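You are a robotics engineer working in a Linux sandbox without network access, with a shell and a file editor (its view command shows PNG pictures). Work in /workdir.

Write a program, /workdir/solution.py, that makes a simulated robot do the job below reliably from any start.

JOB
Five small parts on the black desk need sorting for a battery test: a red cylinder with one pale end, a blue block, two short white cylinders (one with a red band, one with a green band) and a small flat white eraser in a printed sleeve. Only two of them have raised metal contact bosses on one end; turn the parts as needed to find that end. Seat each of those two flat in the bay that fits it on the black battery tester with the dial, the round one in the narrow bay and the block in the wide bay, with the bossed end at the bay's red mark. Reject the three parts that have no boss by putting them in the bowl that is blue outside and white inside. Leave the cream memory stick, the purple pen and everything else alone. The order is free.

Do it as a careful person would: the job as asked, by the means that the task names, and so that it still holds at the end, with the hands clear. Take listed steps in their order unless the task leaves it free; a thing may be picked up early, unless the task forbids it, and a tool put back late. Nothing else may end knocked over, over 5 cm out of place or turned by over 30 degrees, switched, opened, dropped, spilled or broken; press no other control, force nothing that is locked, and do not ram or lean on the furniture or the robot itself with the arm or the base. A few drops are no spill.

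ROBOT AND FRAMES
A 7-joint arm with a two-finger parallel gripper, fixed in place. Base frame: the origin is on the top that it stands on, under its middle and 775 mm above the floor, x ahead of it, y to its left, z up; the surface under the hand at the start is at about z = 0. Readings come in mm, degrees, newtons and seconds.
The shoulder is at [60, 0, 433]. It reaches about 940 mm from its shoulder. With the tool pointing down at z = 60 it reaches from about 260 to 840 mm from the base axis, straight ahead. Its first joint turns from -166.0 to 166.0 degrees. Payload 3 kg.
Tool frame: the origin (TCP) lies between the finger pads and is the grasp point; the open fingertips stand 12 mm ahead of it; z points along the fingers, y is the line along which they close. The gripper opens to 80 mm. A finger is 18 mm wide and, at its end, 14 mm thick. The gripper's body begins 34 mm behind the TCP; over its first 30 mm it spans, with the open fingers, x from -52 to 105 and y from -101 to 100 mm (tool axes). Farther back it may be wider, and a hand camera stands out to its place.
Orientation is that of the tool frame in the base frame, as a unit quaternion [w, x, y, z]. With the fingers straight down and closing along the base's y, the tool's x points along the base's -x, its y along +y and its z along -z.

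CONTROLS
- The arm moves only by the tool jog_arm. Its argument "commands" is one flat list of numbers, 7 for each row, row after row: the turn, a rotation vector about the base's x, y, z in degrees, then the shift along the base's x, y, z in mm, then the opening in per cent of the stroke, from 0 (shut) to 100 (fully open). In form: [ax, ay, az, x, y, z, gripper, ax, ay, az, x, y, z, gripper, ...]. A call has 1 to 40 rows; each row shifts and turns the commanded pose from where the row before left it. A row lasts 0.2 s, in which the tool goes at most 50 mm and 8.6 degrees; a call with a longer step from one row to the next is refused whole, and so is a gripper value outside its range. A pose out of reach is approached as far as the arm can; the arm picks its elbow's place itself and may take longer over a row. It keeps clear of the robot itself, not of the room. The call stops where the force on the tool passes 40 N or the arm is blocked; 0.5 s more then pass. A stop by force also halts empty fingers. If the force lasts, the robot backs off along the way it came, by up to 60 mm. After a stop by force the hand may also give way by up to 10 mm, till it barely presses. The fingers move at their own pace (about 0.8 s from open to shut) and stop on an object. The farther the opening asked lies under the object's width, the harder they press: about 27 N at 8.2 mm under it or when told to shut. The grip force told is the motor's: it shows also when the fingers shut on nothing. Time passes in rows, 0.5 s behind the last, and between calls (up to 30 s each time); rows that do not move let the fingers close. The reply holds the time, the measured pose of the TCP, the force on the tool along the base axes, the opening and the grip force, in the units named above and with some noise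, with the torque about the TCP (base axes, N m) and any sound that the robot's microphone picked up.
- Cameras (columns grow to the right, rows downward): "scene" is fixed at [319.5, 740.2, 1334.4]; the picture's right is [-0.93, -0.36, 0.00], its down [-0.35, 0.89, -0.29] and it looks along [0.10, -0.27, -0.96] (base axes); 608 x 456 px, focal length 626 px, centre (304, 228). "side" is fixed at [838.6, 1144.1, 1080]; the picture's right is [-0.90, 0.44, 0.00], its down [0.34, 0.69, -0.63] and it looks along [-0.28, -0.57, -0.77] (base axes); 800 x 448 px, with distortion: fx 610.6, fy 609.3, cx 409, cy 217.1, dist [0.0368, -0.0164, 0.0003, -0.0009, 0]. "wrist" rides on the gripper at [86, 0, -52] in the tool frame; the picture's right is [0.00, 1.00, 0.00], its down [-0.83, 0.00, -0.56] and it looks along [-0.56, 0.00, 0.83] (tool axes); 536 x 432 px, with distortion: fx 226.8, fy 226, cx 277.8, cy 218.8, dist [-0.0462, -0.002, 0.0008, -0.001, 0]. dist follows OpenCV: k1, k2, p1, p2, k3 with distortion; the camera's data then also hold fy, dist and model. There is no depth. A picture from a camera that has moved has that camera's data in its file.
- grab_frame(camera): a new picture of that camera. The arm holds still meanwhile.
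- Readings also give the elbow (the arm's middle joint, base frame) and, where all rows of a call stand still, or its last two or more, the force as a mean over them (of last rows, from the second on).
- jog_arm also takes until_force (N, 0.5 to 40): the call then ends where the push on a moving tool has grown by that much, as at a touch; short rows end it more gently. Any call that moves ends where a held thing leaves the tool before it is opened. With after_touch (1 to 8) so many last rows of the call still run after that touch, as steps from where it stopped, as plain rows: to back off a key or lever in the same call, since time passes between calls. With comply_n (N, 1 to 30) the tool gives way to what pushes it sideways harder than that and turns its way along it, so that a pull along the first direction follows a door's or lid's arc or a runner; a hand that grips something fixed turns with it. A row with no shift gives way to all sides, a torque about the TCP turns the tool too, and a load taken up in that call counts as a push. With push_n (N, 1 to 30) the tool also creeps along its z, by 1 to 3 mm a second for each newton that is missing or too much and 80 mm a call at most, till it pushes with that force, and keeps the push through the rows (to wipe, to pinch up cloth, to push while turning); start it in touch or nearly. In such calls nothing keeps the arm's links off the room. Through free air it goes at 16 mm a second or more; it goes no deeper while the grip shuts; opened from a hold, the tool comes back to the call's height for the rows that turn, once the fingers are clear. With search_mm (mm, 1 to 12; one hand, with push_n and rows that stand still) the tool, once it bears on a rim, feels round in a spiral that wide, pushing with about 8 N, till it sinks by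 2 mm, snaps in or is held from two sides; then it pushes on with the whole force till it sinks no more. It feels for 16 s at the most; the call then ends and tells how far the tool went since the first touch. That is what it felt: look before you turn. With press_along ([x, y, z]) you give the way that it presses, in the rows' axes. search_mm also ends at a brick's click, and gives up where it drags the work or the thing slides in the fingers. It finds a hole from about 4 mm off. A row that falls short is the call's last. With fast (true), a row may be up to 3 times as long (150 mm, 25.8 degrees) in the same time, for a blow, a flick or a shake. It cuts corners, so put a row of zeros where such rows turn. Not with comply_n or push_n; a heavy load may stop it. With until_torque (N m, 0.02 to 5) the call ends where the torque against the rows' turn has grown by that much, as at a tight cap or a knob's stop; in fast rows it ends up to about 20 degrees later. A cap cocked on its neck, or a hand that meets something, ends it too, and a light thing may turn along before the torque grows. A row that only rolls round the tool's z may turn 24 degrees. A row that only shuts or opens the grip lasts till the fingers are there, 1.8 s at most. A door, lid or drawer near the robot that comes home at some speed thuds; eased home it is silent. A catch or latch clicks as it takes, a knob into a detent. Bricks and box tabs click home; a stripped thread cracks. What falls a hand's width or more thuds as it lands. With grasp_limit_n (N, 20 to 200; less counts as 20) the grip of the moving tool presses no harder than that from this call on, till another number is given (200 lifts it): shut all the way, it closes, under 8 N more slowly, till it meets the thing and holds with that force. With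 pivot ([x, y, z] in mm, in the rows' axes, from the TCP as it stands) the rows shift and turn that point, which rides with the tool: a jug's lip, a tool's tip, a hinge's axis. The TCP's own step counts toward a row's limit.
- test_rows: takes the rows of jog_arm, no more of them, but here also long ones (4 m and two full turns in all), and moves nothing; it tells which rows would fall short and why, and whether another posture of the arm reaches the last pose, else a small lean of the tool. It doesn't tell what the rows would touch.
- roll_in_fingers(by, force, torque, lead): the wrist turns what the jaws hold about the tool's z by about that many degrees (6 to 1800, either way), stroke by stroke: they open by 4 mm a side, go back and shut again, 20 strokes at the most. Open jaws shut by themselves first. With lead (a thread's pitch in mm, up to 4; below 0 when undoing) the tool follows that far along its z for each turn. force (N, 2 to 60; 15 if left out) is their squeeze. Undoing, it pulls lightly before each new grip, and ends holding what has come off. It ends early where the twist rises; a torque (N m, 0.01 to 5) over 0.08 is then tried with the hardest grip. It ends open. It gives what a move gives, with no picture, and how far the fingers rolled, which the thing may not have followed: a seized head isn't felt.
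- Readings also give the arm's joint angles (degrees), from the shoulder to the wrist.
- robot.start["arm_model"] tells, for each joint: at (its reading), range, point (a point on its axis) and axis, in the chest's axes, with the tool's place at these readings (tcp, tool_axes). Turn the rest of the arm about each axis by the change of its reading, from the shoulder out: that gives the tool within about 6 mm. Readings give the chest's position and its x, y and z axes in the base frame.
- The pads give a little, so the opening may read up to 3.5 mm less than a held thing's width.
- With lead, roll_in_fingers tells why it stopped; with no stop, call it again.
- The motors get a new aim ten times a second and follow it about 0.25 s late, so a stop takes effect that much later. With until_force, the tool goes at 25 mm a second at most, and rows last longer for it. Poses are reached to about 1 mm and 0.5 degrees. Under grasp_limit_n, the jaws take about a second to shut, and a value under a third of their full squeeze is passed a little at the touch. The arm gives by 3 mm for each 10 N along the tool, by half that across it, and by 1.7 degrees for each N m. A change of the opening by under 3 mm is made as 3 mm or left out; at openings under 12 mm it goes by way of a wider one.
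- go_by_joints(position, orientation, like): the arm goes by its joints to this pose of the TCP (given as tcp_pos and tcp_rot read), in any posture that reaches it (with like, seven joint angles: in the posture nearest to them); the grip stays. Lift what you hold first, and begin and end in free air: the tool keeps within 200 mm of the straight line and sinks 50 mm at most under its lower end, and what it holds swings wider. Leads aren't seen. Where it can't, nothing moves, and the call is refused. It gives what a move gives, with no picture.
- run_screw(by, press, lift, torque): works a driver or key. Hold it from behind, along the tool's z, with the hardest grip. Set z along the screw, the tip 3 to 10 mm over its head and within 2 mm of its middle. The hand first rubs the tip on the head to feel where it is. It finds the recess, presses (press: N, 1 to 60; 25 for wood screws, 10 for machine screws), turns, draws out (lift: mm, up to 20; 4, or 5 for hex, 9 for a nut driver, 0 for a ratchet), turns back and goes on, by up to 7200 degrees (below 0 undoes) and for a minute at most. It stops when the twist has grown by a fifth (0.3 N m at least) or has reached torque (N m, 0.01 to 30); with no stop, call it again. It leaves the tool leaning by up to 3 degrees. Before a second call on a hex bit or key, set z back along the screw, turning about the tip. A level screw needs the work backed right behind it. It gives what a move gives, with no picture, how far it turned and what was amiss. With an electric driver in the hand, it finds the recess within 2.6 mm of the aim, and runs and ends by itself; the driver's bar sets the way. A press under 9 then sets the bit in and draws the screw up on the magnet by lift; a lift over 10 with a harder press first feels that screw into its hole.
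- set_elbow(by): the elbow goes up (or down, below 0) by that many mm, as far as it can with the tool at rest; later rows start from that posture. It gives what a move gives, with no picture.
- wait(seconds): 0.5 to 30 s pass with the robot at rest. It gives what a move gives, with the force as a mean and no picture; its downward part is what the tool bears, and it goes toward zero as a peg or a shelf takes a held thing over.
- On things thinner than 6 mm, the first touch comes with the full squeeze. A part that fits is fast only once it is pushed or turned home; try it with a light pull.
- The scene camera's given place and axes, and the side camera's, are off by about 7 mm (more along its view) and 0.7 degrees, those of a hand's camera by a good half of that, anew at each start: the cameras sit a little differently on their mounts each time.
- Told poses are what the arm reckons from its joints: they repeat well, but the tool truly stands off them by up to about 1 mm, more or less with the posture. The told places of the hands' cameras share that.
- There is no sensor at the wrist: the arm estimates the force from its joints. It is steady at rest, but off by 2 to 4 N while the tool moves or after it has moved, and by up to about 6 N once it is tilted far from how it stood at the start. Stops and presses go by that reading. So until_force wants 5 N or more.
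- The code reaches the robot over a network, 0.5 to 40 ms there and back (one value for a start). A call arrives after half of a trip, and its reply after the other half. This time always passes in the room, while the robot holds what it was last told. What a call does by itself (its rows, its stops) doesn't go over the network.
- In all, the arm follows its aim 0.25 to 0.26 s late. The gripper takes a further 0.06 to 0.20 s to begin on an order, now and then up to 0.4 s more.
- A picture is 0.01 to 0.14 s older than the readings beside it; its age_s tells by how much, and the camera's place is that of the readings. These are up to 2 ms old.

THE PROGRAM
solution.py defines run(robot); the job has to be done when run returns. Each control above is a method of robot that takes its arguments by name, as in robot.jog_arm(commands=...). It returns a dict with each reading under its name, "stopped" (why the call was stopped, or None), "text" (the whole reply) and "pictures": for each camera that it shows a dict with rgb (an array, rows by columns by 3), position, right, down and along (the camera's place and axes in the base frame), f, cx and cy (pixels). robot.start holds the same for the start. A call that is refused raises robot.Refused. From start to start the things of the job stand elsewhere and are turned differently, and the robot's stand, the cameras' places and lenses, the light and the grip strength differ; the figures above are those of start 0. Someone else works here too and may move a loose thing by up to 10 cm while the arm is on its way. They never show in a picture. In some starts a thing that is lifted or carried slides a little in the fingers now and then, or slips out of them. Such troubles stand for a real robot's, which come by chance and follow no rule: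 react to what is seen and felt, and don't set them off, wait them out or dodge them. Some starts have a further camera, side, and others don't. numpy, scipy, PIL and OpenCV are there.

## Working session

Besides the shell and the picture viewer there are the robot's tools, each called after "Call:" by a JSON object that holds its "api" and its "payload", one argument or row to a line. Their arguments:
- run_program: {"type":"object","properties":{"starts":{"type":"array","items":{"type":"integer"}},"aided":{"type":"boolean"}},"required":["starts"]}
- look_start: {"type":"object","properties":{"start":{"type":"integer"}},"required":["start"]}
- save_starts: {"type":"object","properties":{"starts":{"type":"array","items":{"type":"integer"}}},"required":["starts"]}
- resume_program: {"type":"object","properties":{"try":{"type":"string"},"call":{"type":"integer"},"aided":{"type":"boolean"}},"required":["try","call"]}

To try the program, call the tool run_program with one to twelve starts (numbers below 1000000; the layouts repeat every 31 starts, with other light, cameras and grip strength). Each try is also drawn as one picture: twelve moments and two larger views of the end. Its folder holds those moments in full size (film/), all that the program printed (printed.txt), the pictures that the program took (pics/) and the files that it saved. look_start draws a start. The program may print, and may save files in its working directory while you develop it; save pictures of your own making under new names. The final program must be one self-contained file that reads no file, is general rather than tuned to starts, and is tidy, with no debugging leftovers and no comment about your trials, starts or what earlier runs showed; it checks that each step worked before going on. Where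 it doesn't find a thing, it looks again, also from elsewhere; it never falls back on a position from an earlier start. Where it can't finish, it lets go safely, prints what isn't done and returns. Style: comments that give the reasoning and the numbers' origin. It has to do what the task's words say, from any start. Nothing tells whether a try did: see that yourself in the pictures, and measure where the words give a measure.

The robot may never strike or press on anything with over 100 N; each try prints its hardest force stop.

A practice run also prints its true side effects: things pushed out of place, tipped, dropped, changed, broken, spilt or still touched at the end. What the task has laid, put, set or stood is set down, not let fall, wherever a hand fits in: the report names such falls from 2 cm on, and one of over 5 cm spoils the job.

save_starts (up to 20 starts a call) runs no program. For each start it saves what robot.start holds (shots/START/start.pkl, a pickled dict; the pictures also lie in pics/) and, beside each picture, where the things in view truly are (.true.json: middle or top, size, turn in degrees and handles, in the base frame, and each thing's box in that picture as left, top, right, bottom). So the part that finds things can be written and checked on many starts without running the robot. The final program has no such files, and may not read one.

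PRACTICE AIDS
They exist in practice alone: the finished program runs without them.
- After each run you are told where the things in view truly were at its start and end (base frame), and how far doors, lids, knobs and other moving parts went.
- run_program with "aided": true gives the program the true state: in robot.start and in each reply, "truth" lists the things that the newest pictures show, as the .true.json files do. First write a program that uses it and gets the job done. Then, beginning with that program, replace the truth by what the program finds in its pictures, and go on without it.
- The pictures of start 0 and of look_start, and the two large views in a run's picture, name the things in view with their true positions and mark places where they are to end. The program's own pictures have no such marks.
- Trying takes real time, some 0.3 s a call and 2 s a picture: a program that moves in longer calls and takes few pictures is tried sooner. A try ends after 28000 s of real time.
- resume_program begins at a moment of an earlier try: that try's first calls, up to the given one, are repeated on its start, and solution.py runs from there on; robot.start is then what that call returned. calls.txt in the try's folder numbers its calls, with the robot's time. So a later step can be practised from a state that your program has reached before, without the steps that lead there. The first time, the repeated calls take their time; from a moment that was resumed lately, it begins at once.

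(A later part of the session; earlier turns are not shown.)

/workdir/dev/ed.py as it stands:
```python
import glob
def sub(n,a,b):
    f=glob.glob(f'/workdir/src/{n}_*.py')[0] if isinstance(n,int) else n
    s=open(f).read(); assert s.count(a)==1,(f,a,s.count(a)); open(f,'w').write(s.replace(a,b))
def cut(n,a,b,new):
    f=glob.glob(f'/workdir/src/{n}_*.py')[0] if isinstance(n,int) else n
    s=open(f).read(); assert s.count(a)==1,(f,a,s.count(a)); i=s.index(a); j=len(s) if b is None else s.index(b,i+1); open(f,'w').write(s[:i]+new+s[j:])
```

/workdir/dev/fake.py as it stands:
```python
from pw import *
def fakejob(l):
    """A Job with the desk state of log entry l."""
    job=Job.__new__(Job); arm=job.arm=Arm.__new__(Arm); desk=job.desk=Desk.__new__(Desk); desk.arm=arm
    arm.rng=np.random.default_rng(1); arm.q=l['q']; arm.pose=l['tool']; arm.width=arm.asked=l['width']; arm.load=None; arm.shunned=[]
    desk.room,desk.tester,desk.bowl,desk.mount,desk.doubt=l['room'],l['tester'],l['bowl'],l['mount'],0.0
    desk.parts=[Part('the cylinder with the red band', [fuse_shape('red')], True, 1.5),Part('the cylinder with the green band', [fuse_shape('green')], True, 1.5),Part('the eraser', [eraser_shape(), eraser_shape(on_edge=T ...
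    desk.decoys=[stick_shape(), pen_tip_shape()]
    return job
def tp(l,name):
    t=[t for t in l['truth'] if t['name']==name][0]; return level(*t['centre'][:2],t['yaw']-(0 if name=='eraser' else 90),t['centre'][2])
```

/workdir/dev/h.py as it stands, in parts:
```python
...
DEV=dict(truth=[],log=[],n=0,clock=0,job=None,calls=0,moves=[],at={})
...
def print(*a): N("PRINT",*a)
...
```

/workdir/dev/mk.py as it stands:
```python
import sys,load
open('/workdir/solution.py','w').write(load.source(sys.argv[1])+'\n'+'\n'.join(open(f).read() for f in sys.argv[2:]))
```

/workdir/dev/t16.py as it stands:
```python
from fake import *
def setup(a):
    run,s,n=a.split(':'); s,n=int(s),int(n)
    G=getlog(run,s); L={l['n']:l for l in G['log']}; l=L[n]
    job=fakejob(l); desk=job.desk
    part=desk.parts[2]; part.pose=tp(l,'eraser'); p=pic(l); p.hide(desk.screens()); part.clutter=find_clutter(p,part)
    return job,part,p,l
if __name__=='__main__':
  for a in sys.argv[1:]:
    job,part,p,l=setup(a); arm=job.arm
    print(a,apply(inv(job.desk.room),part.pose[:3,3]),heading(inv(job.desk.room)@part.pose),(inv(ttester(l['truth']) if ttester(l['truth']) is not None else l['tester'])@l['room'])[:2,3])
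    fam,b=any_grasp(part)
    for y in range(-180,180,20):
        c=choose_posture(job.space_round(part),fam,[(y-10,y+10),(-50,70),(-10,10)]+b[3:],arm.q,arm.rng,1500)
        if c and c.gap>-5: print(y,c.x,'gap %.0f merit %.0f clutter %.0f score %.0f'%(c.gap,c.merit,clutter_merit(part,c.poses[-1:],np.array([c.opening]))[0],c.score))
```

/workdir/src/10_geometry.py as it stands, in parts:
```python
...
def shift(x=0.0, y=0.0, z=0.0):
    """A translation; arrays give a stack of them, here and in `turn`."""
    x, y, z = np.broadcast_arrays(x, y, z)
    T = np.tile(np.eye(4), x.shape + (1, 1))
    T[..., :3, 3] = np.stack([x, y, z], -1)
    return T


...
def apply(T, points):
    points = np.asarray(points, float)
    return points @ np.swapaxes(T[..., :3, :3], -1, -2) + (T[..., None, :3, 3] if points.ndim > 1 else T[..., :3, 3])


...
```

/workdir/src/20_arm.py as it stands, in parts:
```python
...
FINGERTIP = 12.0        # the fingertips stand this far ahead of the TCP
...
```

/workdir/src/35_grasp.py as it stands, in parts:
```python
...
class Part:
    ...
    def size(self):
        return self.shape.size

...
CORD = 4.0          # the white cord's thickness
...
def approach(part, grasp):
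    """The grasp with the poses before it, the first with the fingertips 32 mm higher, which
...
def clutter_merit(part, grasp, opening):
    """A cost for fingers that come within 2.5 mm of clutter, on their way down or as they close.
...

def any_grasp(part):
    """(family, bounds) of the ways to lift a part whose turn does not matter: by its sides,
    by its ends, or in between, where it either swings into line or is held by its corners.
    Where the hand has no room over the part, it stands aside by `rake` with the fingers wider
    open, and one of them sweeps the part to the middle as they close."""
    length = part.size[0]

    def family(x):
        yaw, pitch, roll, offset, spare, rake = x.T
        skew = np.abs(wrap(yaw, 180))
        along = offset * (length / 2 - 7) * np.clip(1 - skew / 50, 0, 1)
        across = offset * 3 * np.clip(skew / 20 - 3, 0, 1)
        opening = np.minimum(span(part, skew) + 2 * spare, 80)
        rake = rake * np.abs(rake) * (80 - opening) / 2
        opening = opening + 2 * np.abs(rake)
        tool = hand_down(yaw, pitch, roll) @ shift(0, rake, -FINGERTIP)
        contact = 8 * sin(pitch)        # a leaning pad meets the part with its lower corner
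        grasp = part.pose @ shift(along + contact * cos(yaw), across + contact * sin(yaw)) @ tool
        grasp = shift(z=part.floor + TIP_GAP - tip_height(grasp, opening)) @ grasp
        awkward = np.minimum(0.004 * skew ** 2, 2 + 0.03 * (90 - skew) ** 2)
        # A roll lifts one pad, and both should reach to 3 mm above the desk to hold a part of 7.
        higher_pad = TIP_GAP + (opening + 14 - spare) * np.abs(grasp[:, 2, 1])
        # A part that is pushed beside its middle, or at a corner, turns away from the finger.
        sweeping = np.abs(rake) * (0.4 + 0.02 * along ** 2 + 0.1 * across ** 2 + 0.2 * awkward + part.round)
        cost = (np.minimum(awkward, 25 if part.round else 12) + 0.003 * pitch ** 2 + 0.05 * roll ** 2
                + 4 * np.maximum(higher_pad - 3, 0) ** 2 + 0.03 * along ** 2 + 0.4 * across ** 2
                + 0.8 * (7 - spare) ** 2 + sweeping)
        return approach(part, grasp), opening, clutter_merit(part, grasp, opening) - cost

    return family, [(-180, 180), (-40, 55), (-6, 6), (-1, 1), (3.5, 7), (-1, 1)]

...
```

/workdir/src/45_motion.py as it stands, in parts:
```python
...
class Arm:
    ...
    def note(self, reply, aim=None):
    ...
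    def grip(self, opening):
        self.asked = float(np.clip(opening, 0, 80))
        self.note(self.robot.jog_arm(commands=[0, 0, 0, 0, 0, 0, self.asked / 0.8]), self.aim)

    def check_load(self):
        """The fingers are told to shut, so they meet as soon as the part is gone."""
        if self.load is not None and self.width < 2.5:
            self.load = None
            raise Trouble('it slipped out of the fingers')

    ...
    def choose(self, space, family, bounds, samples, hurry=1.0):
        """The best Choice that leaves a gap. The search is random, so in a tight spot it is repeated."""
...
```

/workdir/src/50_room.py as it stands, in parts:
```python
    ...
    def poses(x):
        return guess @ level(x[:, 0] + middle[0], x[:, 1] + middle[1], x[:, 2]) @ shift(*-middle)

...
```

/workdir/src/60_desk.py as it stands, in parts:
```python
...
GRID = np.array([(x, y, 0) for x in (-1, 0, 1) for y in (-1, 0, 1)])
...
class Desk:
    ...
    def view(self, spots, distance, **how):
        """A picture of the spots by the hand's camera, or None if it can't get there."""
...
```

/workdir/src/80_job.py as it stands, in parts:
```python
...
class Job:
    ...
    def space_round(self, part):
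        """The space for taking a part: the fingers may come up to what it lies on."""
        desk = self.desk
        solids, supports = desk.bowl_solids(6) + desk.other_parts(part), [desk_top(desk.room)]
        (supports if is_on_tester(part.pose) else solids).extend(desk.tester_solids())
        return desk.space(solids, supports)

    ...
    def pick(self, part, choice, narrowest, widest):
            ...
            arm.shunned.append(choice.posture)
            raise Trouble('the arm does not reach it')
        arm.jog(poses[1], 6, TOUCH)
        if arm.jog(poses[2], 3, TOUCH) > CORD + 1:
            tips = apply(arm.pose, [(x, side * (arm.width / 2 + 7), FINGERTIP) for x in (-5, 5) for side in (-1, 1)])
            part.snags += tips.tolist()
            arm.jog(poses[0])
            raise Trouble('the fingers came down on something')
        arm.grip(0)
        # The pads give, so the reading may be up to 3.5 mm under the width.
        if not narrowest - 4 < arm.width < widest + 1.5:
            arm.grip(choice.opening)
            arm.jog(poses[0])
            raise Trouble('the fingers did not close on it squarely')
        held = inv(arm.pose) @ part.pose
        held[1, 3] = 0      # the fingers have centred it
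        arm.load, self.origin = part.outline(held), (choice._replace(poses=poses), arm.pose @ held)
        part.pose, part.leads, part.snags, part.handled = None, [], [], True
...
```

Call:
{"api": "resume_program", "payload": {
  "try": "041_start260",
  "call": 77,
  "aided": true
}}

```text
start 260: the program ran to its end; ended at 213 s after 1 calls; force stops 0; side effects: eraser is still touched; picture: runs/043_start260/film.png
truly, at the start (base frame, mm): aa cell middle [314.0, 353.0, 7.0], turned 25.0 degrees; tester cell bay top [222.0, 231.0, 37.0], turned -135.0 degrees; nine volt battery middle [354.0, 252.0, 9.0], turned 65.0 degrees; tester nine volt bay top [171.0, 180.0, 37.0], turned -135.0 degrees; cartridge fuse middle [382.0, 325.0, 5.0], turned -135.0 degrees; cereal bowl middle [417.0, 446.0, 34.0], turned -135.0 degrees; cartridge fuse middle [230.0, 340.0, 5.0], turned -115.0 degrees; eraser middle [426.0, -6.0, 4.0], turned 4.0 degrees; computer power button middle [390.0, 6.0, 239.0], slid to -0.0 (shut 0.0, open 3.0); sticky note middle [484.0, 118.0, 70.0], turned -135.0 degrees; sticky note middle [428.0, 62.0, 69.0], turned -135.0 degrees; sticky note middle [552.0, 185.0, 62.0], turned -135.0 degrees; pen middle [441.0, 248.0, 5.0], turned -129.0 degrees; battery tester button middle [215.0, 113.0, 38.0], slid to -0.0 (shut 0.0, open 3.0); battery tester middle [212.0, 184.0, 23.0], turned -135.0 degrees; white charging cord middle [521.0, 247.0, 2.0]
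truly, at the end (base frame, mm): aa cell middle [314.0, 353.0, 7.0], turned 25.0 degrees; tester cell bay top [222.0, 231.0, 37.0], turned -135.0 degrees; nine volt battery middle [354.0, 252.0, 9.0], turned 65.0 degrees; tester nine volt bay top [171.0, 180.0, 37.0], turned -135.0 degrees; cartridge fuse middle [404.0, 465.0, 13.0], turned -60.0 degrees; cereal bowl middle [417.0, 446.0, 34.0], turned -135.0 degrees; cartridge fuse middle [424.0, 435.0, 13.0], turned -141.0 degrees; eraser middle [452.0, -31.0, 36.0], turned -4.0 degrees; sticky note middle [428.0, 62.0, 69.0], turned -135.0 degrees; memory stick middle [372.0, -73.0, 7.0], turned -133.0 degrees; sticky note middle [484.0, 118.0, 70.0], turned -135.0 degrees; computer power button middle [390.0, 6.0, 239.0], slid to -0.0 (shut 0.0, open 3.0); pocket camera middle [244.0, -18.0, 21.0], turned -129.0 degrees; camera record button middle [239.0, -31.0, 45.0], slid to -0.0 (shut 0.0, open 3.0); sticky note middle [552.0, 185.0, 62.0], turned -135.0 degrees; speaker pad middle [277.0, -187.0, 22.0], turned -155.0 degrees
truly, parts that move: computer power button slides from 0 (shut) to 3 (open) mm: -0 at the start, -0 to -0 on the way, -0 at the end; battery tester button slides from 0 (shut) to 3 (open) mm: -0 at the start, -0 to -0 on the way, -0 at the end; camera record button slides from 0 (shut) to 3 (open) mm: -0 at the start, -0 to -0 on the way, -0 at the end; right desk drawer slides from 0 (shut) to 312 (open) mm: 0 at the start, 0 to 0 on the way, 0 at the end; middle desk drawer slides from 0 (shut) to 312 (open) mm: 0 at the start, 0 to 0 on the way, 0 at the end; interface line input button slides from 0 (shut) to 3 (open) mm: -0 at the start, -0 to -0 on the way, -0 at the end
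[458.0, -33.6, 49.2] [-0.7   0.09 -0.71] [0.1  0.99 0.02] 12.3 30.7
{'name': 'eraser', 'centre': [452.0, -31.0, 36.0], 'size': [37.0, 13.0, 7.0], 'yaw': -4.0, 'tilt': 3, 'foot_top_z': [32.0, 40.0]} [-4.9  1.7 13.8]
```

Call:
{"api": "resume_program", "payload": {
  "try": "041_start260",
  "call": 81,
  "aided": true
}}

```text
start 260: the program ran to its end; ended at 241 s after 1 calls; force stops 0; side effects: eraser is still touched; picture: runs/044_start260/film.png
truly, at the start (base frame, mm): aa cell middle [314.0, 353.0, 7.0], turned 25.0 degrees; tester cell bay top [222.0, 231.0, 37.0], turned -135.0 degrees; nine volt battery middle [354.0, 252.0, 9.0], turned 65.0 degrees; tester nine volt bay top [171.0, 180.0, 37.0], turned -135.0 degrees; cartridge fuse middle [382.0, 325.0, 5.0], turned -135.0 degrees; cereal bowl middle [417.0, 446.0, 34.0], turned -135.0 degrees; cartridge fuse middle [230.0, 340.0, 5.0], turned -115.0 degrees; eraser middle [426.0, -6.0, 4.0], turned 4.0 degrees; computer power button middle [390.0, 6.0, 239.0], slid to -0.0 (shut 0.0, open 3.0); sticky note middle [484.0, 118.0, 70.0], turned -135.0 degrees; sticky note middle [428.0, 62.0, 69.0], turned -135.0 degrees; sticky note middle [552.0, 185.0, 62.0], turned -135.0 degrees; pen middle [441.0, 248.0, 5.0], turned -129.0 degrees; battery tester button middle [215.0, 113.0, 38.0], slid to -0.0 (shut 0.0, open 3.0); battery tester middle [212.0, 184.0, 23.0], turned -135.0 degrees; white charging cord middle [521.0, 247.0, 2.0]
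truly, at the end (base frame, mm): aa cell middle [314.0, 353.0, 7.0], turned 25.0 degrees; tester cell bay top [222.0, 231.0, 37.0], turned -135.0 degrees; nine volt battery middle [354.0, 252.0, 9.0], turned 65.0 degrees; tester nine volt bay top [171.0, 180.0, 37.0], turned -135.0 degrees; cartridge fuse middle [404.0, 465.0, 13.0], turned -60.0 degrees; cereal bowl middle [417.0, 446.0, 34.0], turned -135.0 degrees; cartridge fuse middle [424.0, 435.0, 13.0], turned -141.0 degrees; eraser middle [514.0, -1.0, 518.0], turned 9.0 degrees; computer power button middle [390.0, 6.0, 239.0], slid to -0.0 (shut 0.0, open 3.0)
truly, parts that move: computer power button slides from 0 (shut) to 3 (open) mm: -0 at the start, -0 to -0 on the way, -0 at the end; battery tester button slides from 0 (shut) to 3 (open) mm: -0 at the start, -0 to -0 on the way, -0 at the end; camera record button slides from 0 (shut) to 3 (open) mm: -0 at the start, -0 to -0 on the way, -0 at the end
[521.3, 5.1, 529.2] [-0.74 -0.39 -0.55] [-0.16  0.89 -0.43] 12.3 30.7
{'name': 'eraser', 'centre': [514.0, -1.0, 518.0], 'size': [37.0, 13.0, 7.0], 'yaw': 9.0, 'tilt': 25, 'foot_top_z': [510.0, 526.0]} [-4.7  0.5 13.9]
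```

```bash
cd /workdir/dev; python3 mk.py 99; cmp ../solution.py clean_040.py && echo restored; sed -n '76,86p' ../runs/041_start260/calls.txt
```

```text
restored
76 211.3 s jog_arm
77 213.1 s jog_arm
78 237.6 s go_by_joints
79 238.6 s go_by_joints
80 239.8 s go_by_joints
81 241.4 s go_by_joints
82 243.5 s go_by_joints
83 244.6 s go_by_joints
84 245.9 s go_by_joints
85 247.8 s go_by_joints
86 247.8 s grab_frame
```

```bash
cd /workdir; cat > solution.py <<'EOF'
import numpy as np
from scipy.spatial.transform import Rotation as R
def run(robot):
    s=robot.start
    def show():
        r=robot.grab_frame(camera='wrist')
        M=R.from_quat(np.roll(s['tcp_rot'],-1)).as_matrix()
        print(s['tcp_pos'],M[:,2].round(2),M[:,1].round(2),s['width'],s['grip_force'])
        for t in r['truth']:
            if t['name'] in('eraser','memory stick'): print(t['name'],t['centre'],t['yaw'],t['size'],((np.array(t['centre'])-s['tcp_pos'])@M).round(1))
    show()
    for w in (60,45,30,20,0):
        s=robot.jog_arm(commands=[0,0,0,0,0,0,w/0.8]); show()
EOF
```

```text
(no output)
```

Call:
{"api": "resume_program", "payload": {
  "try": "041_start260",
  "call": 75,
  "aided": true
}}

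```text
start 260: the program ran to its end; ended at 215 s after 11 calls; force stops 0; side effects: eraser is still touched; picture: runs/045_start260/film.png
truly, at the start (base frame, mm): aa cell middle [314.0, 353.0, 7.0], turned 25.0 degrees; tester cell bay top [222.0, 231.0, 37.0], turned -135.0 degrees; nine volt battery middle [354.0, 252.0, 9.0], turned 65.0 degrees; tester nine volt bay top [171.0, 180.0, 37.0], turned -135.0 degrees; cartridge fuse middle [382.0, 325.0, 5.0], turned -135.0 degrees; cereal bowl middle [417.0, 446.0, 34.0], turned -135.0 degrees; cartridge fuse middle [230.0, 340.0, 5.0], turned -115.0 degrees; eraser middle [426.0, -6.0, 4.0], turned 4.0 degrees; computer power button middle [390.0, 6.0, 239.0], slid to -0.0 (shut 0.0, open 3.0); sticky note middle [484.0, 118.0, 70.0], turned -135.0 degrees; sticky note middle [428.0, 62.0, 69.0], turned -135.0 degrees; sticky note middle [552.0, 185.0, 62.0], turned -135.0 degrees; pen middle [441.0, 248.0, 5.0], turned -129.0 degrees; battery tester button middle [215.0, 113.0, 38.0], slid to -0.0 (shut 0.0, open 3.0); battery tester middle [212.0, 184.0, 23.0], turned -135.0 degrees; white charging cord middle [521.0, 247.0, 2.0]
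truly, at the end (base frame, mm): aa cell middle [314.0, 353.0, 7.0], turned 25.0 degrees; tester cell bay top [222.0, 231.0, 37.0], turned -135.0 degrees; nine volt battery middle [354.0, 252.0, 9.0], turned 65.0 degrees; tester nine volt bay top [171.0, 180.0, 37.0], turned -135.0 degrees; cartridge fuse middle [404.0, 465.0, 13.0], turned -60.0 degrees; cereal bowl middle [417.0, 446.0, 34.0], turned -135.0 degrees; cartridge fuse middle [424.0, 435.0, 13.0], turned -141.0 degrees; eraser middle [420.0, -28.0, 4.0], turned -5.0 degrees; memory stick middle [374.0, -75.0, 7.0], turned -134.0 degrees; sticky note middle [428.0, 62.0, 69.0], turned -135.0 degrees; sticky note middle [484.0, 118.0, 70.0], turned -135.0 degrees; pocket camera middle [244.0, -18.0, 21.0], turned -129.0 degrees; camera record button middle [239.0, -31.0, 45.0], slid to -0.0 (shut 0.0, open 3.0); speaker pad middle [277.0, -187.0, 22.0], turned -155.0 degrees; computer power button middle [390.0, 6.0, 239.0], slid to -0.0 (shut 0.0, open 3.0); sticky note middle [552.0, 185.0, 62.0], turned -135.0 degrees
truly, parts that move: computer power button slides from 0 (shut) to 3 (open) mm: -0 at the start, -0 to -0 on the way, -0 at the end; battery tester button slides from 0 (shut) to 3 (open) mm: -0 at the start, -0 to -0 on the way, -0 at the end; camera record button slides from 0 (shut) to 3 (open) mm: -0 at the start, -0 to -0 on the way, -0 at the end; right desk drawer slides from 0 (shut) to 312 (open) mm: 0 at the start, 0 to 0 on the way, 0 at the end; middle desk drawer slides from 0 (shut) to 312 (open) mm: 0 at the start, 0 to 0 on the way, 0 at the end; interface line input button slides from 0 (shut) to 3 (open) mm: -0 at the start, -0 to -0 on the way, -0 at the end
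[426.9, -29.2, 17.1] [-0.7   0.09 -0.71] [0.1  0.99 0.02] 70.3 0.1
eraser [426.0, -6.0, 4.0] 4.0 [37.0, 13.0, 7.0] [-7.2 22.7 11.9]
memory stick [392.0, -42.0, 7.0] -115.0 [53.0, 18.0, 14.0] [ 16.9 -16.5  30.4]
[426.9, -30.0, 17.2] [-0.7   0.09 -0.71] [0.1  0.99 0.02] 60.2 0.0
eraser [426.0, -6.0, 4.0] 4.0 [37.0, 13.0, 7.0] [-7.2 23.5 12.1]
memory stick [392.0, -42.0, 7.0] -115.0 [53.0, 18.0, 14.0] [ 16.9 -15.7  30.6]
[426.9, -30.0, 17.1] [-0.7   0.09 -0.71] [0.1  0.99 0.02] 45.2 0.0
eraser [425.0, -14.0, 4.0] -3.0 [37.0, 13.0, 7.0] [-6.9 15.5 12. ]
memory stick [392.0, -42.0, 7.0] -115.0 [53.0, 18.0, 14.0] [ 16.9 -15.7  30.5]
[426.9, -30.0, 17.1] [-0.7   0.09 -0.71] [0.1  0.99 0.02] 30.2 0.0
eraser [424.0, -20.0, 4.0] -12.0 [37.0, 13.0, 7.0] [-6.5  9.4 12.2]
memory stick [390.0, -45.0, 7.0] -116.0 [53.0, 18.0, 14.0] [ 18.2 -18.9  31.7]
[426.9, -30.0, 17.1] [-0.7   0.09 -0.71] [0.1  0.99 0.02] 20.3 0.0
eraser [423.0, -25.0, 4.0] -20.0 [37.0, 13.0, 7.0] [-6.1  4.3 12.5]
memory stick [388.0, -48.0, 7.0] -116.0 [53.0, 18.0, 14.0] [ 19.4 -22.1  32.8]
[426.9, -30.0, 17.2] [-0.7   0.09 -0.71] [0.11 0.99 0.02] 12.2 31.3
eraser [420.0, -28.0, 4.0] -5.0 [37.0, 13.0, 7.0] [-4.2  1.  14.4]
memory stick [374.0, -75.0, 7.0] -134.0 [53.0, 18.0, 14.0] [ 27.6 -50.5  40.2]
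```

```bash
cd /workdir/dev; python3 mk.py 99; cmp ../solution.py clean_040.py && echo restored; ls ../runs/045_start260/pics | grep wrist.png | tail -8; cat t19.py; cat up.py
```

```text
restored
096_wrist.png
098_wrist.png
100_wrist.png
102_wrist.png
104_wrist.png
106_wrist.png
from t16 import *
from t7 import nearest
for a in sys.argv[1:]:
    job,part,p,l=setup(a); arm=job.arm
    fam,b=any_grasp(part)
    for y in (-180,-150,-120,-90,-30,0,30,60,90,120,150):
      for rk in ((-1,-.6),(-.6,.6),(.6,1)):
        c=choose_posture(job.space_round(part),fam,[(y-15,y+15),(-55,70)]+b[2:5]+[rk],arm.q,arm.rng,1500)
        if c and c.gap>2 and c.score>-70: print(a[4:7],c.x.round(1),'gap %.0f merit %.0f clutter %.0f score %.0f'%(c.gap,c.merit,clutter_merit(part,c.poses[-1:],np.array([c.opening]))[0],c.score),[' '.join(s.split()[:3]) for s in nearest(l,solve_postures(c.poses[2],[c.posture])[0][0],c.opening,3)],flush=True)
from pw import *
import json,glob
MOUNT=shift(86,0,-52); MOUNT[:3,:3]=Rotation.from_matrix(np.array([[0,1,0],[-.83,0,-.56],[-.56,0,.83]]).T).as_matrix()
def upic(f,width=40):
    """picture of an unaided run (robot mask only approximate)"""
    d=json.load(open(f[:-4]+'.json')); d['rgb']=cv2.imread(f)[...,::-1]
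    P=told_pose(d); tool=P@inv(MOUNT) if 'wrist' in f else shift(300,0,900)
    q,ok=solve_postures(tool,np.random.default_rng(0).uniform(JOINT_LOW,JOINT_HIGH,(60,7))); 
    i=np.flatnonzero(ok); q=q[i[np.argmax(link_frames(q[i])[:,2,2,3])]] if len(i) else np.zeros(7)
    p=Picture(d,types.SimpleNamespace(q=q,pose=tool,width=width),None); return p
TON=[]
_ht=has_tone
import pw
def ht(tone,c,g):
    r=_ht(tone,c,g); TON.append((tone,c.copy(),g.copy(),r)); return r
pw.has_tone=ht
```

```bash
cd /workdir; cat > solution.py <<'EOF'
import numpy as np
from scipy.spatial.transform import Rotation as R
def run(robot):
    s=robot.start
    def show():
        r=robot.grab_frame(camera='wrist')
        M=R.from_quat(np.roll(s['tcp_rot'],-1)).as_matrix()
        print(s['clock'],s['width'],s['grip_force'],s['stopped'])
        for t in r['truth']:
            if t['name'] in('eraser','memory stick'): print(t['name'],t['centre'],t['yaw'],((np.array(t['centre'])-s['tcp_pos'])@M).round(1))
    ws=list(np.arange(12.5,s['width']-3,3.2)[::-1])
    s=robot.jog_arm(commands=[v for w in ws for v in [0,0,0,0,0,0,float(w)/0.8]]); show()
    s=robot.jog_arm(commands=[0,0,0,0,0,0,0]); show()
EOF
```

```text
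(no output)
```

Call:
{"api": "resume_program", "payload": {
  "try": "041_start260",
  "call": 75,
  "aided": true
}}

```text
start 260: the program ran to its end; ended at 215 s after 4 calls; force stops 0; side effects: eraser is still touched; picture: runs/046_start260/film.png
truly, at the start (base frame, mm): aa cell middle [314.0, 353.0, 7.0], turned 25.0 degrees; tester cell bay top [222.0, 231.0, 37.0], turned -135.0 degrees; nine volt battery middle [354.0, 252.0, 9.0], turned 65.0 degrees; tester nine volt bay top [171.0, 180.0, 37.0], turned -135.0 degrees; cartridge fuse middle [382.0, 325.0, 5.0], turned -135.0 degrees; cereal bowl middle [417.0, 446.0, 34.0], turned -135.0 degrees; cartridge fuse middle [230.0, 340.0, 5.0], turned -115.0 degrees; eraser middle [426.0, -6.0, 4.0], turned 4.0 degrees; computer power button middle [390.0, 6.0, 239.0], slid to -0.0 (shut 0.0, open 3.0); sticky note middle [484.0, 118.0, 70.0], turned -135.0 degrees; sticky note middle [428.0, 62.0, 69.0], turned -135.0 degrees; sticky note middle [552.0, 185.0, 62.0], turned -135.0 degrees; pen middle [441.0, 248.0, 5.0], turned -129.0 degrees; battery tester button middle [215.0, 113.0, 38.0], slid to -0.0 (shut 0.0, open 3.0); battery tester middle [212.0, 184.0, 23.0], turned -135.0 degrees; white charging cord middle [521.0, 247.0, 2.0]
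truly, at the end (base frame, mm): aa cell middle [314.0, 353.0, 7.0], turned 25.0 degrees; tester cell bay top [222.0, 231.0, 37.0], turned -135.0 degrees; nine volt battery middle [354.0, 252.0, 9.0], turned 65.0 degrees; tester nine volt bay top [171.0, 180.0, 37.0], turned -135.0 degrees; cartridge fuse middle [404.0, 465.0, 13.0], turned -60.0 degrees; cereal bowl middle [417.0, 446.0, 34.0], turned -135.0 degrees; cartridge fuse middle [424.0, 435.0, 13.0], turned -141.0 degrees; eraser middle [421.0, -27.0, 4.0], turned -5.0 degrees; memory stick middle [376.0, -65.0, 7.0], turned -129.0 degrees; sticky note middle [428.0, 62.0, 69.0], turned -135.0 degrees; sticky note middle [484.0, 118.0, 70.0], turned -135.0 degrees; pocket camera middle [244.0, -18.0, 21.0], turned -129.0 degrees; camera record button middle [239.0, -31.0, 45.0], slid to -0.0 (shut 0.0, open 3.0); speaker pad middle [277.0, -187.0, 22.0], turned -155.0 degrees; computer power button middle [390.0, 6.0, 239.0], slid to -0.0 (shut 0.0, open 3.0); sticky note middle [552.0, 185.0, 62.0], turned -135.0 degrees
truly, parts that move: computer power button slides from 0 (shut) to 3 (open) mm: -0 at the start, -0 to -0 on the way, -0 at the end; battery tester button slides from 0 (shut) to 3 (open) mm: -0 at the start, -0 to -0 on the way, -0 at the end; camera record button slides from 0 (shut) to 3 (open) mm: -0 at the start, -0 to -0 on the way, -0 at the end
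214.1 12.7 19.4 None
eraser [421.0, -27.0, 4.0] -5.0 [-5.2  1.5 14.1]
memory stick [376.0, -65.0, 7.0] -129.0 [ 26.6 -40.9  40. ]
214.9 12.3 26.5 None
eraser [421.0, -27.0, 4.0] -5.0 [-5.1  1.5 14. ]
memory stick [376.0, -65.0, 7.0] -129.0 [ 26.7 -40.9  40. ]
```

```bash
cd /workdir/dev; python3 mk.py 99; cmp ../solution.py clean_040.py && echo restored; cat t16.py | head -20; for d in ../runs/*; do s=${d##*start}; l=$((s%31)); if [ -f $d/notes.txt ] && { [ $l = 12 ] || [ $l = 28 ]; }; then echo -n "$(basename $d)/$l "; fi; done
```

```text
restored
from fake import *
def setup(a):
    run,s,n=a.split(':'); s,n=int(s),int(n)
    G=getlog(run,s); L={l['n']:l for l in G['log']}; l=L[n]
    job=fakejob(l); desk=job.desk
    part=desk.parts[2]; part.pose=tp(l,'eraser'); p=pic(l); p.hide(desk.screens()); part.clutter=find_clutter(p,part)
    return job,part,p,l
if __name__=='__main__':
  for a in sys.argv[1:]:
    job,part,p,l=setup(a); arm=job.arm
    print(a,apply(inv(job.desk.room),part.pose[:3,3]),heading(inv(job.desk.room)@part.pose),(inv(ttester(l['truth']) if ttester(l['truth']) is not None else l['tester'])@l['room'])[:2,3])
    fam,b=any_grasp(part)
    for y in range(-180,180,20):
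        c=choose_posture(job.space_round(part),fam,[(y-10,y+10),(-50,70),(-10,10)]+b[3:],arm.q,arm.rng,1500)
        if c and c.gap>-5: print(y,c.x,'gap %.0f merit %.0f clutter %.0f score %.0f'%(c.gap,c.merit,clutter_merit(part,c.poses[-1:],np.array([c.opening]))[0],c.score))
013_start43/12 013_start59/28 023_start12/12 023_start28/28 026_start12/12 026_start28/28 027_start90/28 034_start105/12 
```

```bash
cd /workdir/dev; cp -r ../src src_bak2; cat > e1.py <<'EOF'
from ed import *
sub(35,'''def any_grasp(part):
''','''def sweep_merit(part, ways):
    """A cost for each mm that the part, swept along these ways, would push a thick neighbour."""
    points = np.reshape([point for point in part.clutter if CORD < point[2] < 10], (-1, 3))
    if not len(points):
        return 0.0
    passed = points - np.linspace(0.1, 1, 10)[:, None, None, None] * ways[:, None]
    inside = (np.abs(apply(inv(part.pose), passed)[..., :2]) < part.size[:2] / 2).all(-1)
    return -1.5 * norm(ways, axis=1) * inside.any(2).mean(0)


def any_grasp(part):
''')
sub(35,'''        return approach(part, grasp), opening, clutter_merit(part, grasp, opening) - cost

    return family, [(-180, 180), (-40, 55)''','''        merit = clutter_merit(part, grasp, opening) + sweep_merit(part, rake[:, None] * grasp[:, :3, 1]) - cost
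        return approach(part, grasp), opening, merit

    return family, [(-180, 180), (-40, 55)''')
sub(45,'''    def check_load(self):
''','''    def shut(self, width):
        """Shut on a part of that width. At full speed the fingers would flick it, or a neighbour,
        away; so they first creep up to it in the smallest steps they make, 3 mm down to 12."""
        openings = np.arange(max(width, 12.5), self.width - 3, 3.2)[::-1]
        rows = [float(v) for opening in (*openings, 0) for v in (0, 0, 0, 0, 0, 0, opening / 0.8)]
        self.asked = 0.0
        self.note(self.robot.jog_arm(commands=rows), self.aim)

    def check_load(self):
''')
sub(80,'''        arm.grip(0)
''','''        arm.shut(narrowest)
''')
EOF
python3 e1.py; python3 mk.py 99; grep -n "measure_on_level\|measure_on_desk\|=====\|pick x\|scan" ../runs/034_start105/notes.txt | sed -n '/eraser/,+6p' | cut -c1-140 | head -12;  grep -h -A7 "===== the eraser" ../runs/027_start90/notes.txt | cut -c1-140 | head -12
```

```text
6:[13|18s] scan #7 block:1.83@-148,61,8 eraser:1.90@-19,294,3 cylinder:1.81@-190,-38,7 red:1.74@-219,29,5 green:1.72@-122,-88,5
7:[13|18s] scan #7 block:1.73@-138,44,8 eraser:1.82@-4,280,3 cylinder:1.79@-181,-56,7 red:1.80@-210,13,5 green:1.78@-113,-109,5
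8:[13|18s] scan #7 block:1.88@-147,54,8 cylinder:1.82@-190,-46,7 red:1.90@-218,22,5 green:1.88@-122,-96,5
10:[13|18s] ===== the cylinder with the red band
11:[15|37s] scan #8 block:1.76@-147,54,8 cylinder:1.76@-190,-46,7 red:1.87@-219,22,5 green:1.76@-122,-96,5
12:[15|37s] measure_on_desk True err [-0.7  0.7  0. ] 0deg tilt 90 clutter 136
14:[24|55s] pick x [-17.5 -22.   -0.    0.3   7. ] gap 25 width 7.8
24:[54|105s] ===== the eraser
25:[57|110s] scan #16 eraser:1.88@-18,287,3 eraser:1.80@-20,288,3
26:[57|110s] measure_on_desk True err [-0.2  0.5 -0.5] 0deg tilt 0 clutter 654
29:[73|146s] pick x [170.8  53.3   2.9   0.9   6.5] gap 5 width 12.4
34:[91|177s] ===== the red cylinder
[63|145s] ===== the eraser
[64|145s] scan #16 block:1.77@-146,58,8 cylinder:1.77@-189,-42,7 cylinder:1.78@-190,-42,7
[65|145s] scan #17 block:1.62@-155,52,8
[67|161s] scan #18 block:1.76@-147,54,8 cylinder:1.73@-189,-46,7
[69|177s] scan #19 block:1.87@-147,54,8
[71|193s] scan #20 block:1.90@-148,53,8
[73|207s] scan #21 block:1.92@-148,54,8
[75|224s] scan #22 
--
[92|288s] ===== the eraser
[92|288s] way_out [ 7.7 36.6]
[96|301s] scan #26 eraser:1.85@-17,283,3
```

```bash
cd /workdir/dev; cat > t23.py <<'EOF'
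from t16 import *
for a in sys.argv[1:]:
    job,part,p,l=setup(a); arm=job.arm
    fam,b=any_grasp(part)
    for k in range(5):
        c=arm.choose(job.space_round(part),fam,b,3000)
        g=c.poses[-1]; way=(g@shift(z=FINGERTIP))[:3,3]-part.pose[:3,3]; rk=way@g[:3,1]
        print(a,c.x.round(1),'open %.0f rake %.0f gap %.0f merit %.0f clutter %.0f sweep %.0f score %.0f'%(c.opening,rk,c.gap,c.merit,clutter_merit(part,c.poses[-1:],np.array([c.opening]))[0],sweep_merit(part,(rk*g[:3,1])[None])[0],c.score),flush=True)
EOF
(python3 t23.py 034:105:16 > /tmp/o1 2>&1 & python3 t23.py 027:90:26 > /tmp/o2 2>&1; wait); cat /tmp/o1 /tmp/o2
```

```text
034:105:16 [170.   52.9   3.3   0.8   4.   -0.1] open 26 rake 1 gap 5 merit -19 clutter -0 sweep -0 score -34
034:105:16 [171.2  50.4   0.5   0.8   4.8  -0.3] open 33 rake -2 gap 4 merit -18 clutter -0 sweep -0 score -37
034:105:16 [177.8  53.9  -1.9   0.5   5.   -0.4] open 32 rake -4 gap 4 merit -17 clutter -0 sweep -0 score -36
034:105:16 [174.6  52.   -1.1   0.9   4.4   0.2] open 27 rake 2 gap 5 merit -19 clutter -0 sweep -0 score -37
034:105:16 [172.2  53.7   2.3   0.9   6.4  -0.1] open 30 rake 1 gap 5 merit -12 clutter -0 sweep -0 score -30
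027:90:26 [ -2.3 -22.2  -2.4   0.4   7.   -0.6] open 44 rake -8 gap 7 merit -22 clutter -13 sweep -0 score -26
027:90:26 [ -6.2 -20.2  -4.4   0.9   3.8  -0.3] open 28 rake -3 gap 6 merit -24 clutter -1 sweep -0 score -33
027:90:26 [ 15.8 -33.3  -5.6  -0.1   5.4   0.2] open 32 rake 1 gap 5 merit -26 clutter -7 sweep -0 score -34
027:90:26 [ -5.  -22.1  -4.1   0.7   5.9  -0.2] open 30 rake -2 gap 3 merit -12 clutter -2 sweep -0 score -27
027:90:26 [ 20.2 -34.   -5.2  -0.9   4.7   0.1] open 32 rake -2 gap 4 merit -28 clutter -8 sweep -0 score -41
```

```bash
cd /workdir/dev; cat > only.py <<'EOF'
# ---- DEV: the eraser alone
_js=Job.sort
def js(s):
    for p in s.desk.parts: p.done=p.name!='the eraser'
    _js(s)
    d=s.desk; d.view(apply(d.room,GRID*[40,40,0]+[33,287,0]),300)
Job.sort=js
EOF
python3 mk.py 99 h.py only.py; tail -30 ../solution.py | head -22
```

```text
trace(Desk,'measure_on_level',lambda r,d,p,*a:'%s %s clutter %d'%(r,err(p,p.pose) if r else '',len(p.clutter)))
trace(Desk,'measure_on_tester',lambda r,d,p,*a:'%s %s'%(r,err(p,p.pose)))
def _seated(r,d,p):
    if p.pose[2,3]<30: return None
    T,t=tpose(p,p.pose); D=ttester()
    return '%s ends %s true %s'%(r,(apply(inv(d.tester@p.bay)@p.pose,np.array([(-.5,0,0),(.5,0,0)])*p.size)-np.array([(-.5,0,.5),(.5,0,.5)])*p.size).ravel(),None if T is None or D is None else ((inv(D@p.bay)@T)[:3,3],round(heading(inv(D@p.bay)@T)),t['tilt'],t['foot_top_z']))
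trace(Desk,'is_seated',_seated)
trace(Job,'drift',lambda r,j,p:'#%d moved %.1f unseen %d %s'%(DEV['n'],norm((r@p.pose-p.pose)[:3,3]),p.unseen,err(p,r@p.pose)))
trace(Job,'pick',lambda r,j,p,c,*w:'x %s gap %.0f width %.1f'%(c.x,c.gap,j.arm.width))
trace(Job,'go',lambda r,j,c:None if j.arm.load is None else 'x %s gap %.0f'%(c.x,c.gap))
trace(None,'find_slide',lambda r,pic,p,h:'#%d %s -> %s'%(DEV['n'],r and round(r,1),err(p,pic.tool@inv(h)@shift(r if abs(r)>2.5 else r/3))))
trace(None,'new_in_bowl',lambda r,*a:'#%d %d'%(DEV['n'],r))
trace(Arm,'jog',lambda r,a,*x:None if r<1.2 else 'missing %.1f'%r)
trace(Arm,'go',lambda r,*a:None if r else 'FAILED')
trace(None,'way_out',lambda r,sp,*a:None if len(r)==1 else sp.clearance(r))
_run=run
def run(robot):
    t=time.process_time()
    try: _run(Spy(robot))
    except Exception: N(traceback.format_exc()[-900:]); builtins.print('CRASH')
    finally:
        N('END cpu %.0f'%(time.process_time()-t)); pickle.dump(dict(log=DEV['log'],moves=DEV['moves'],start=dict(robot.start)),open('log.pkl','wb'))
```

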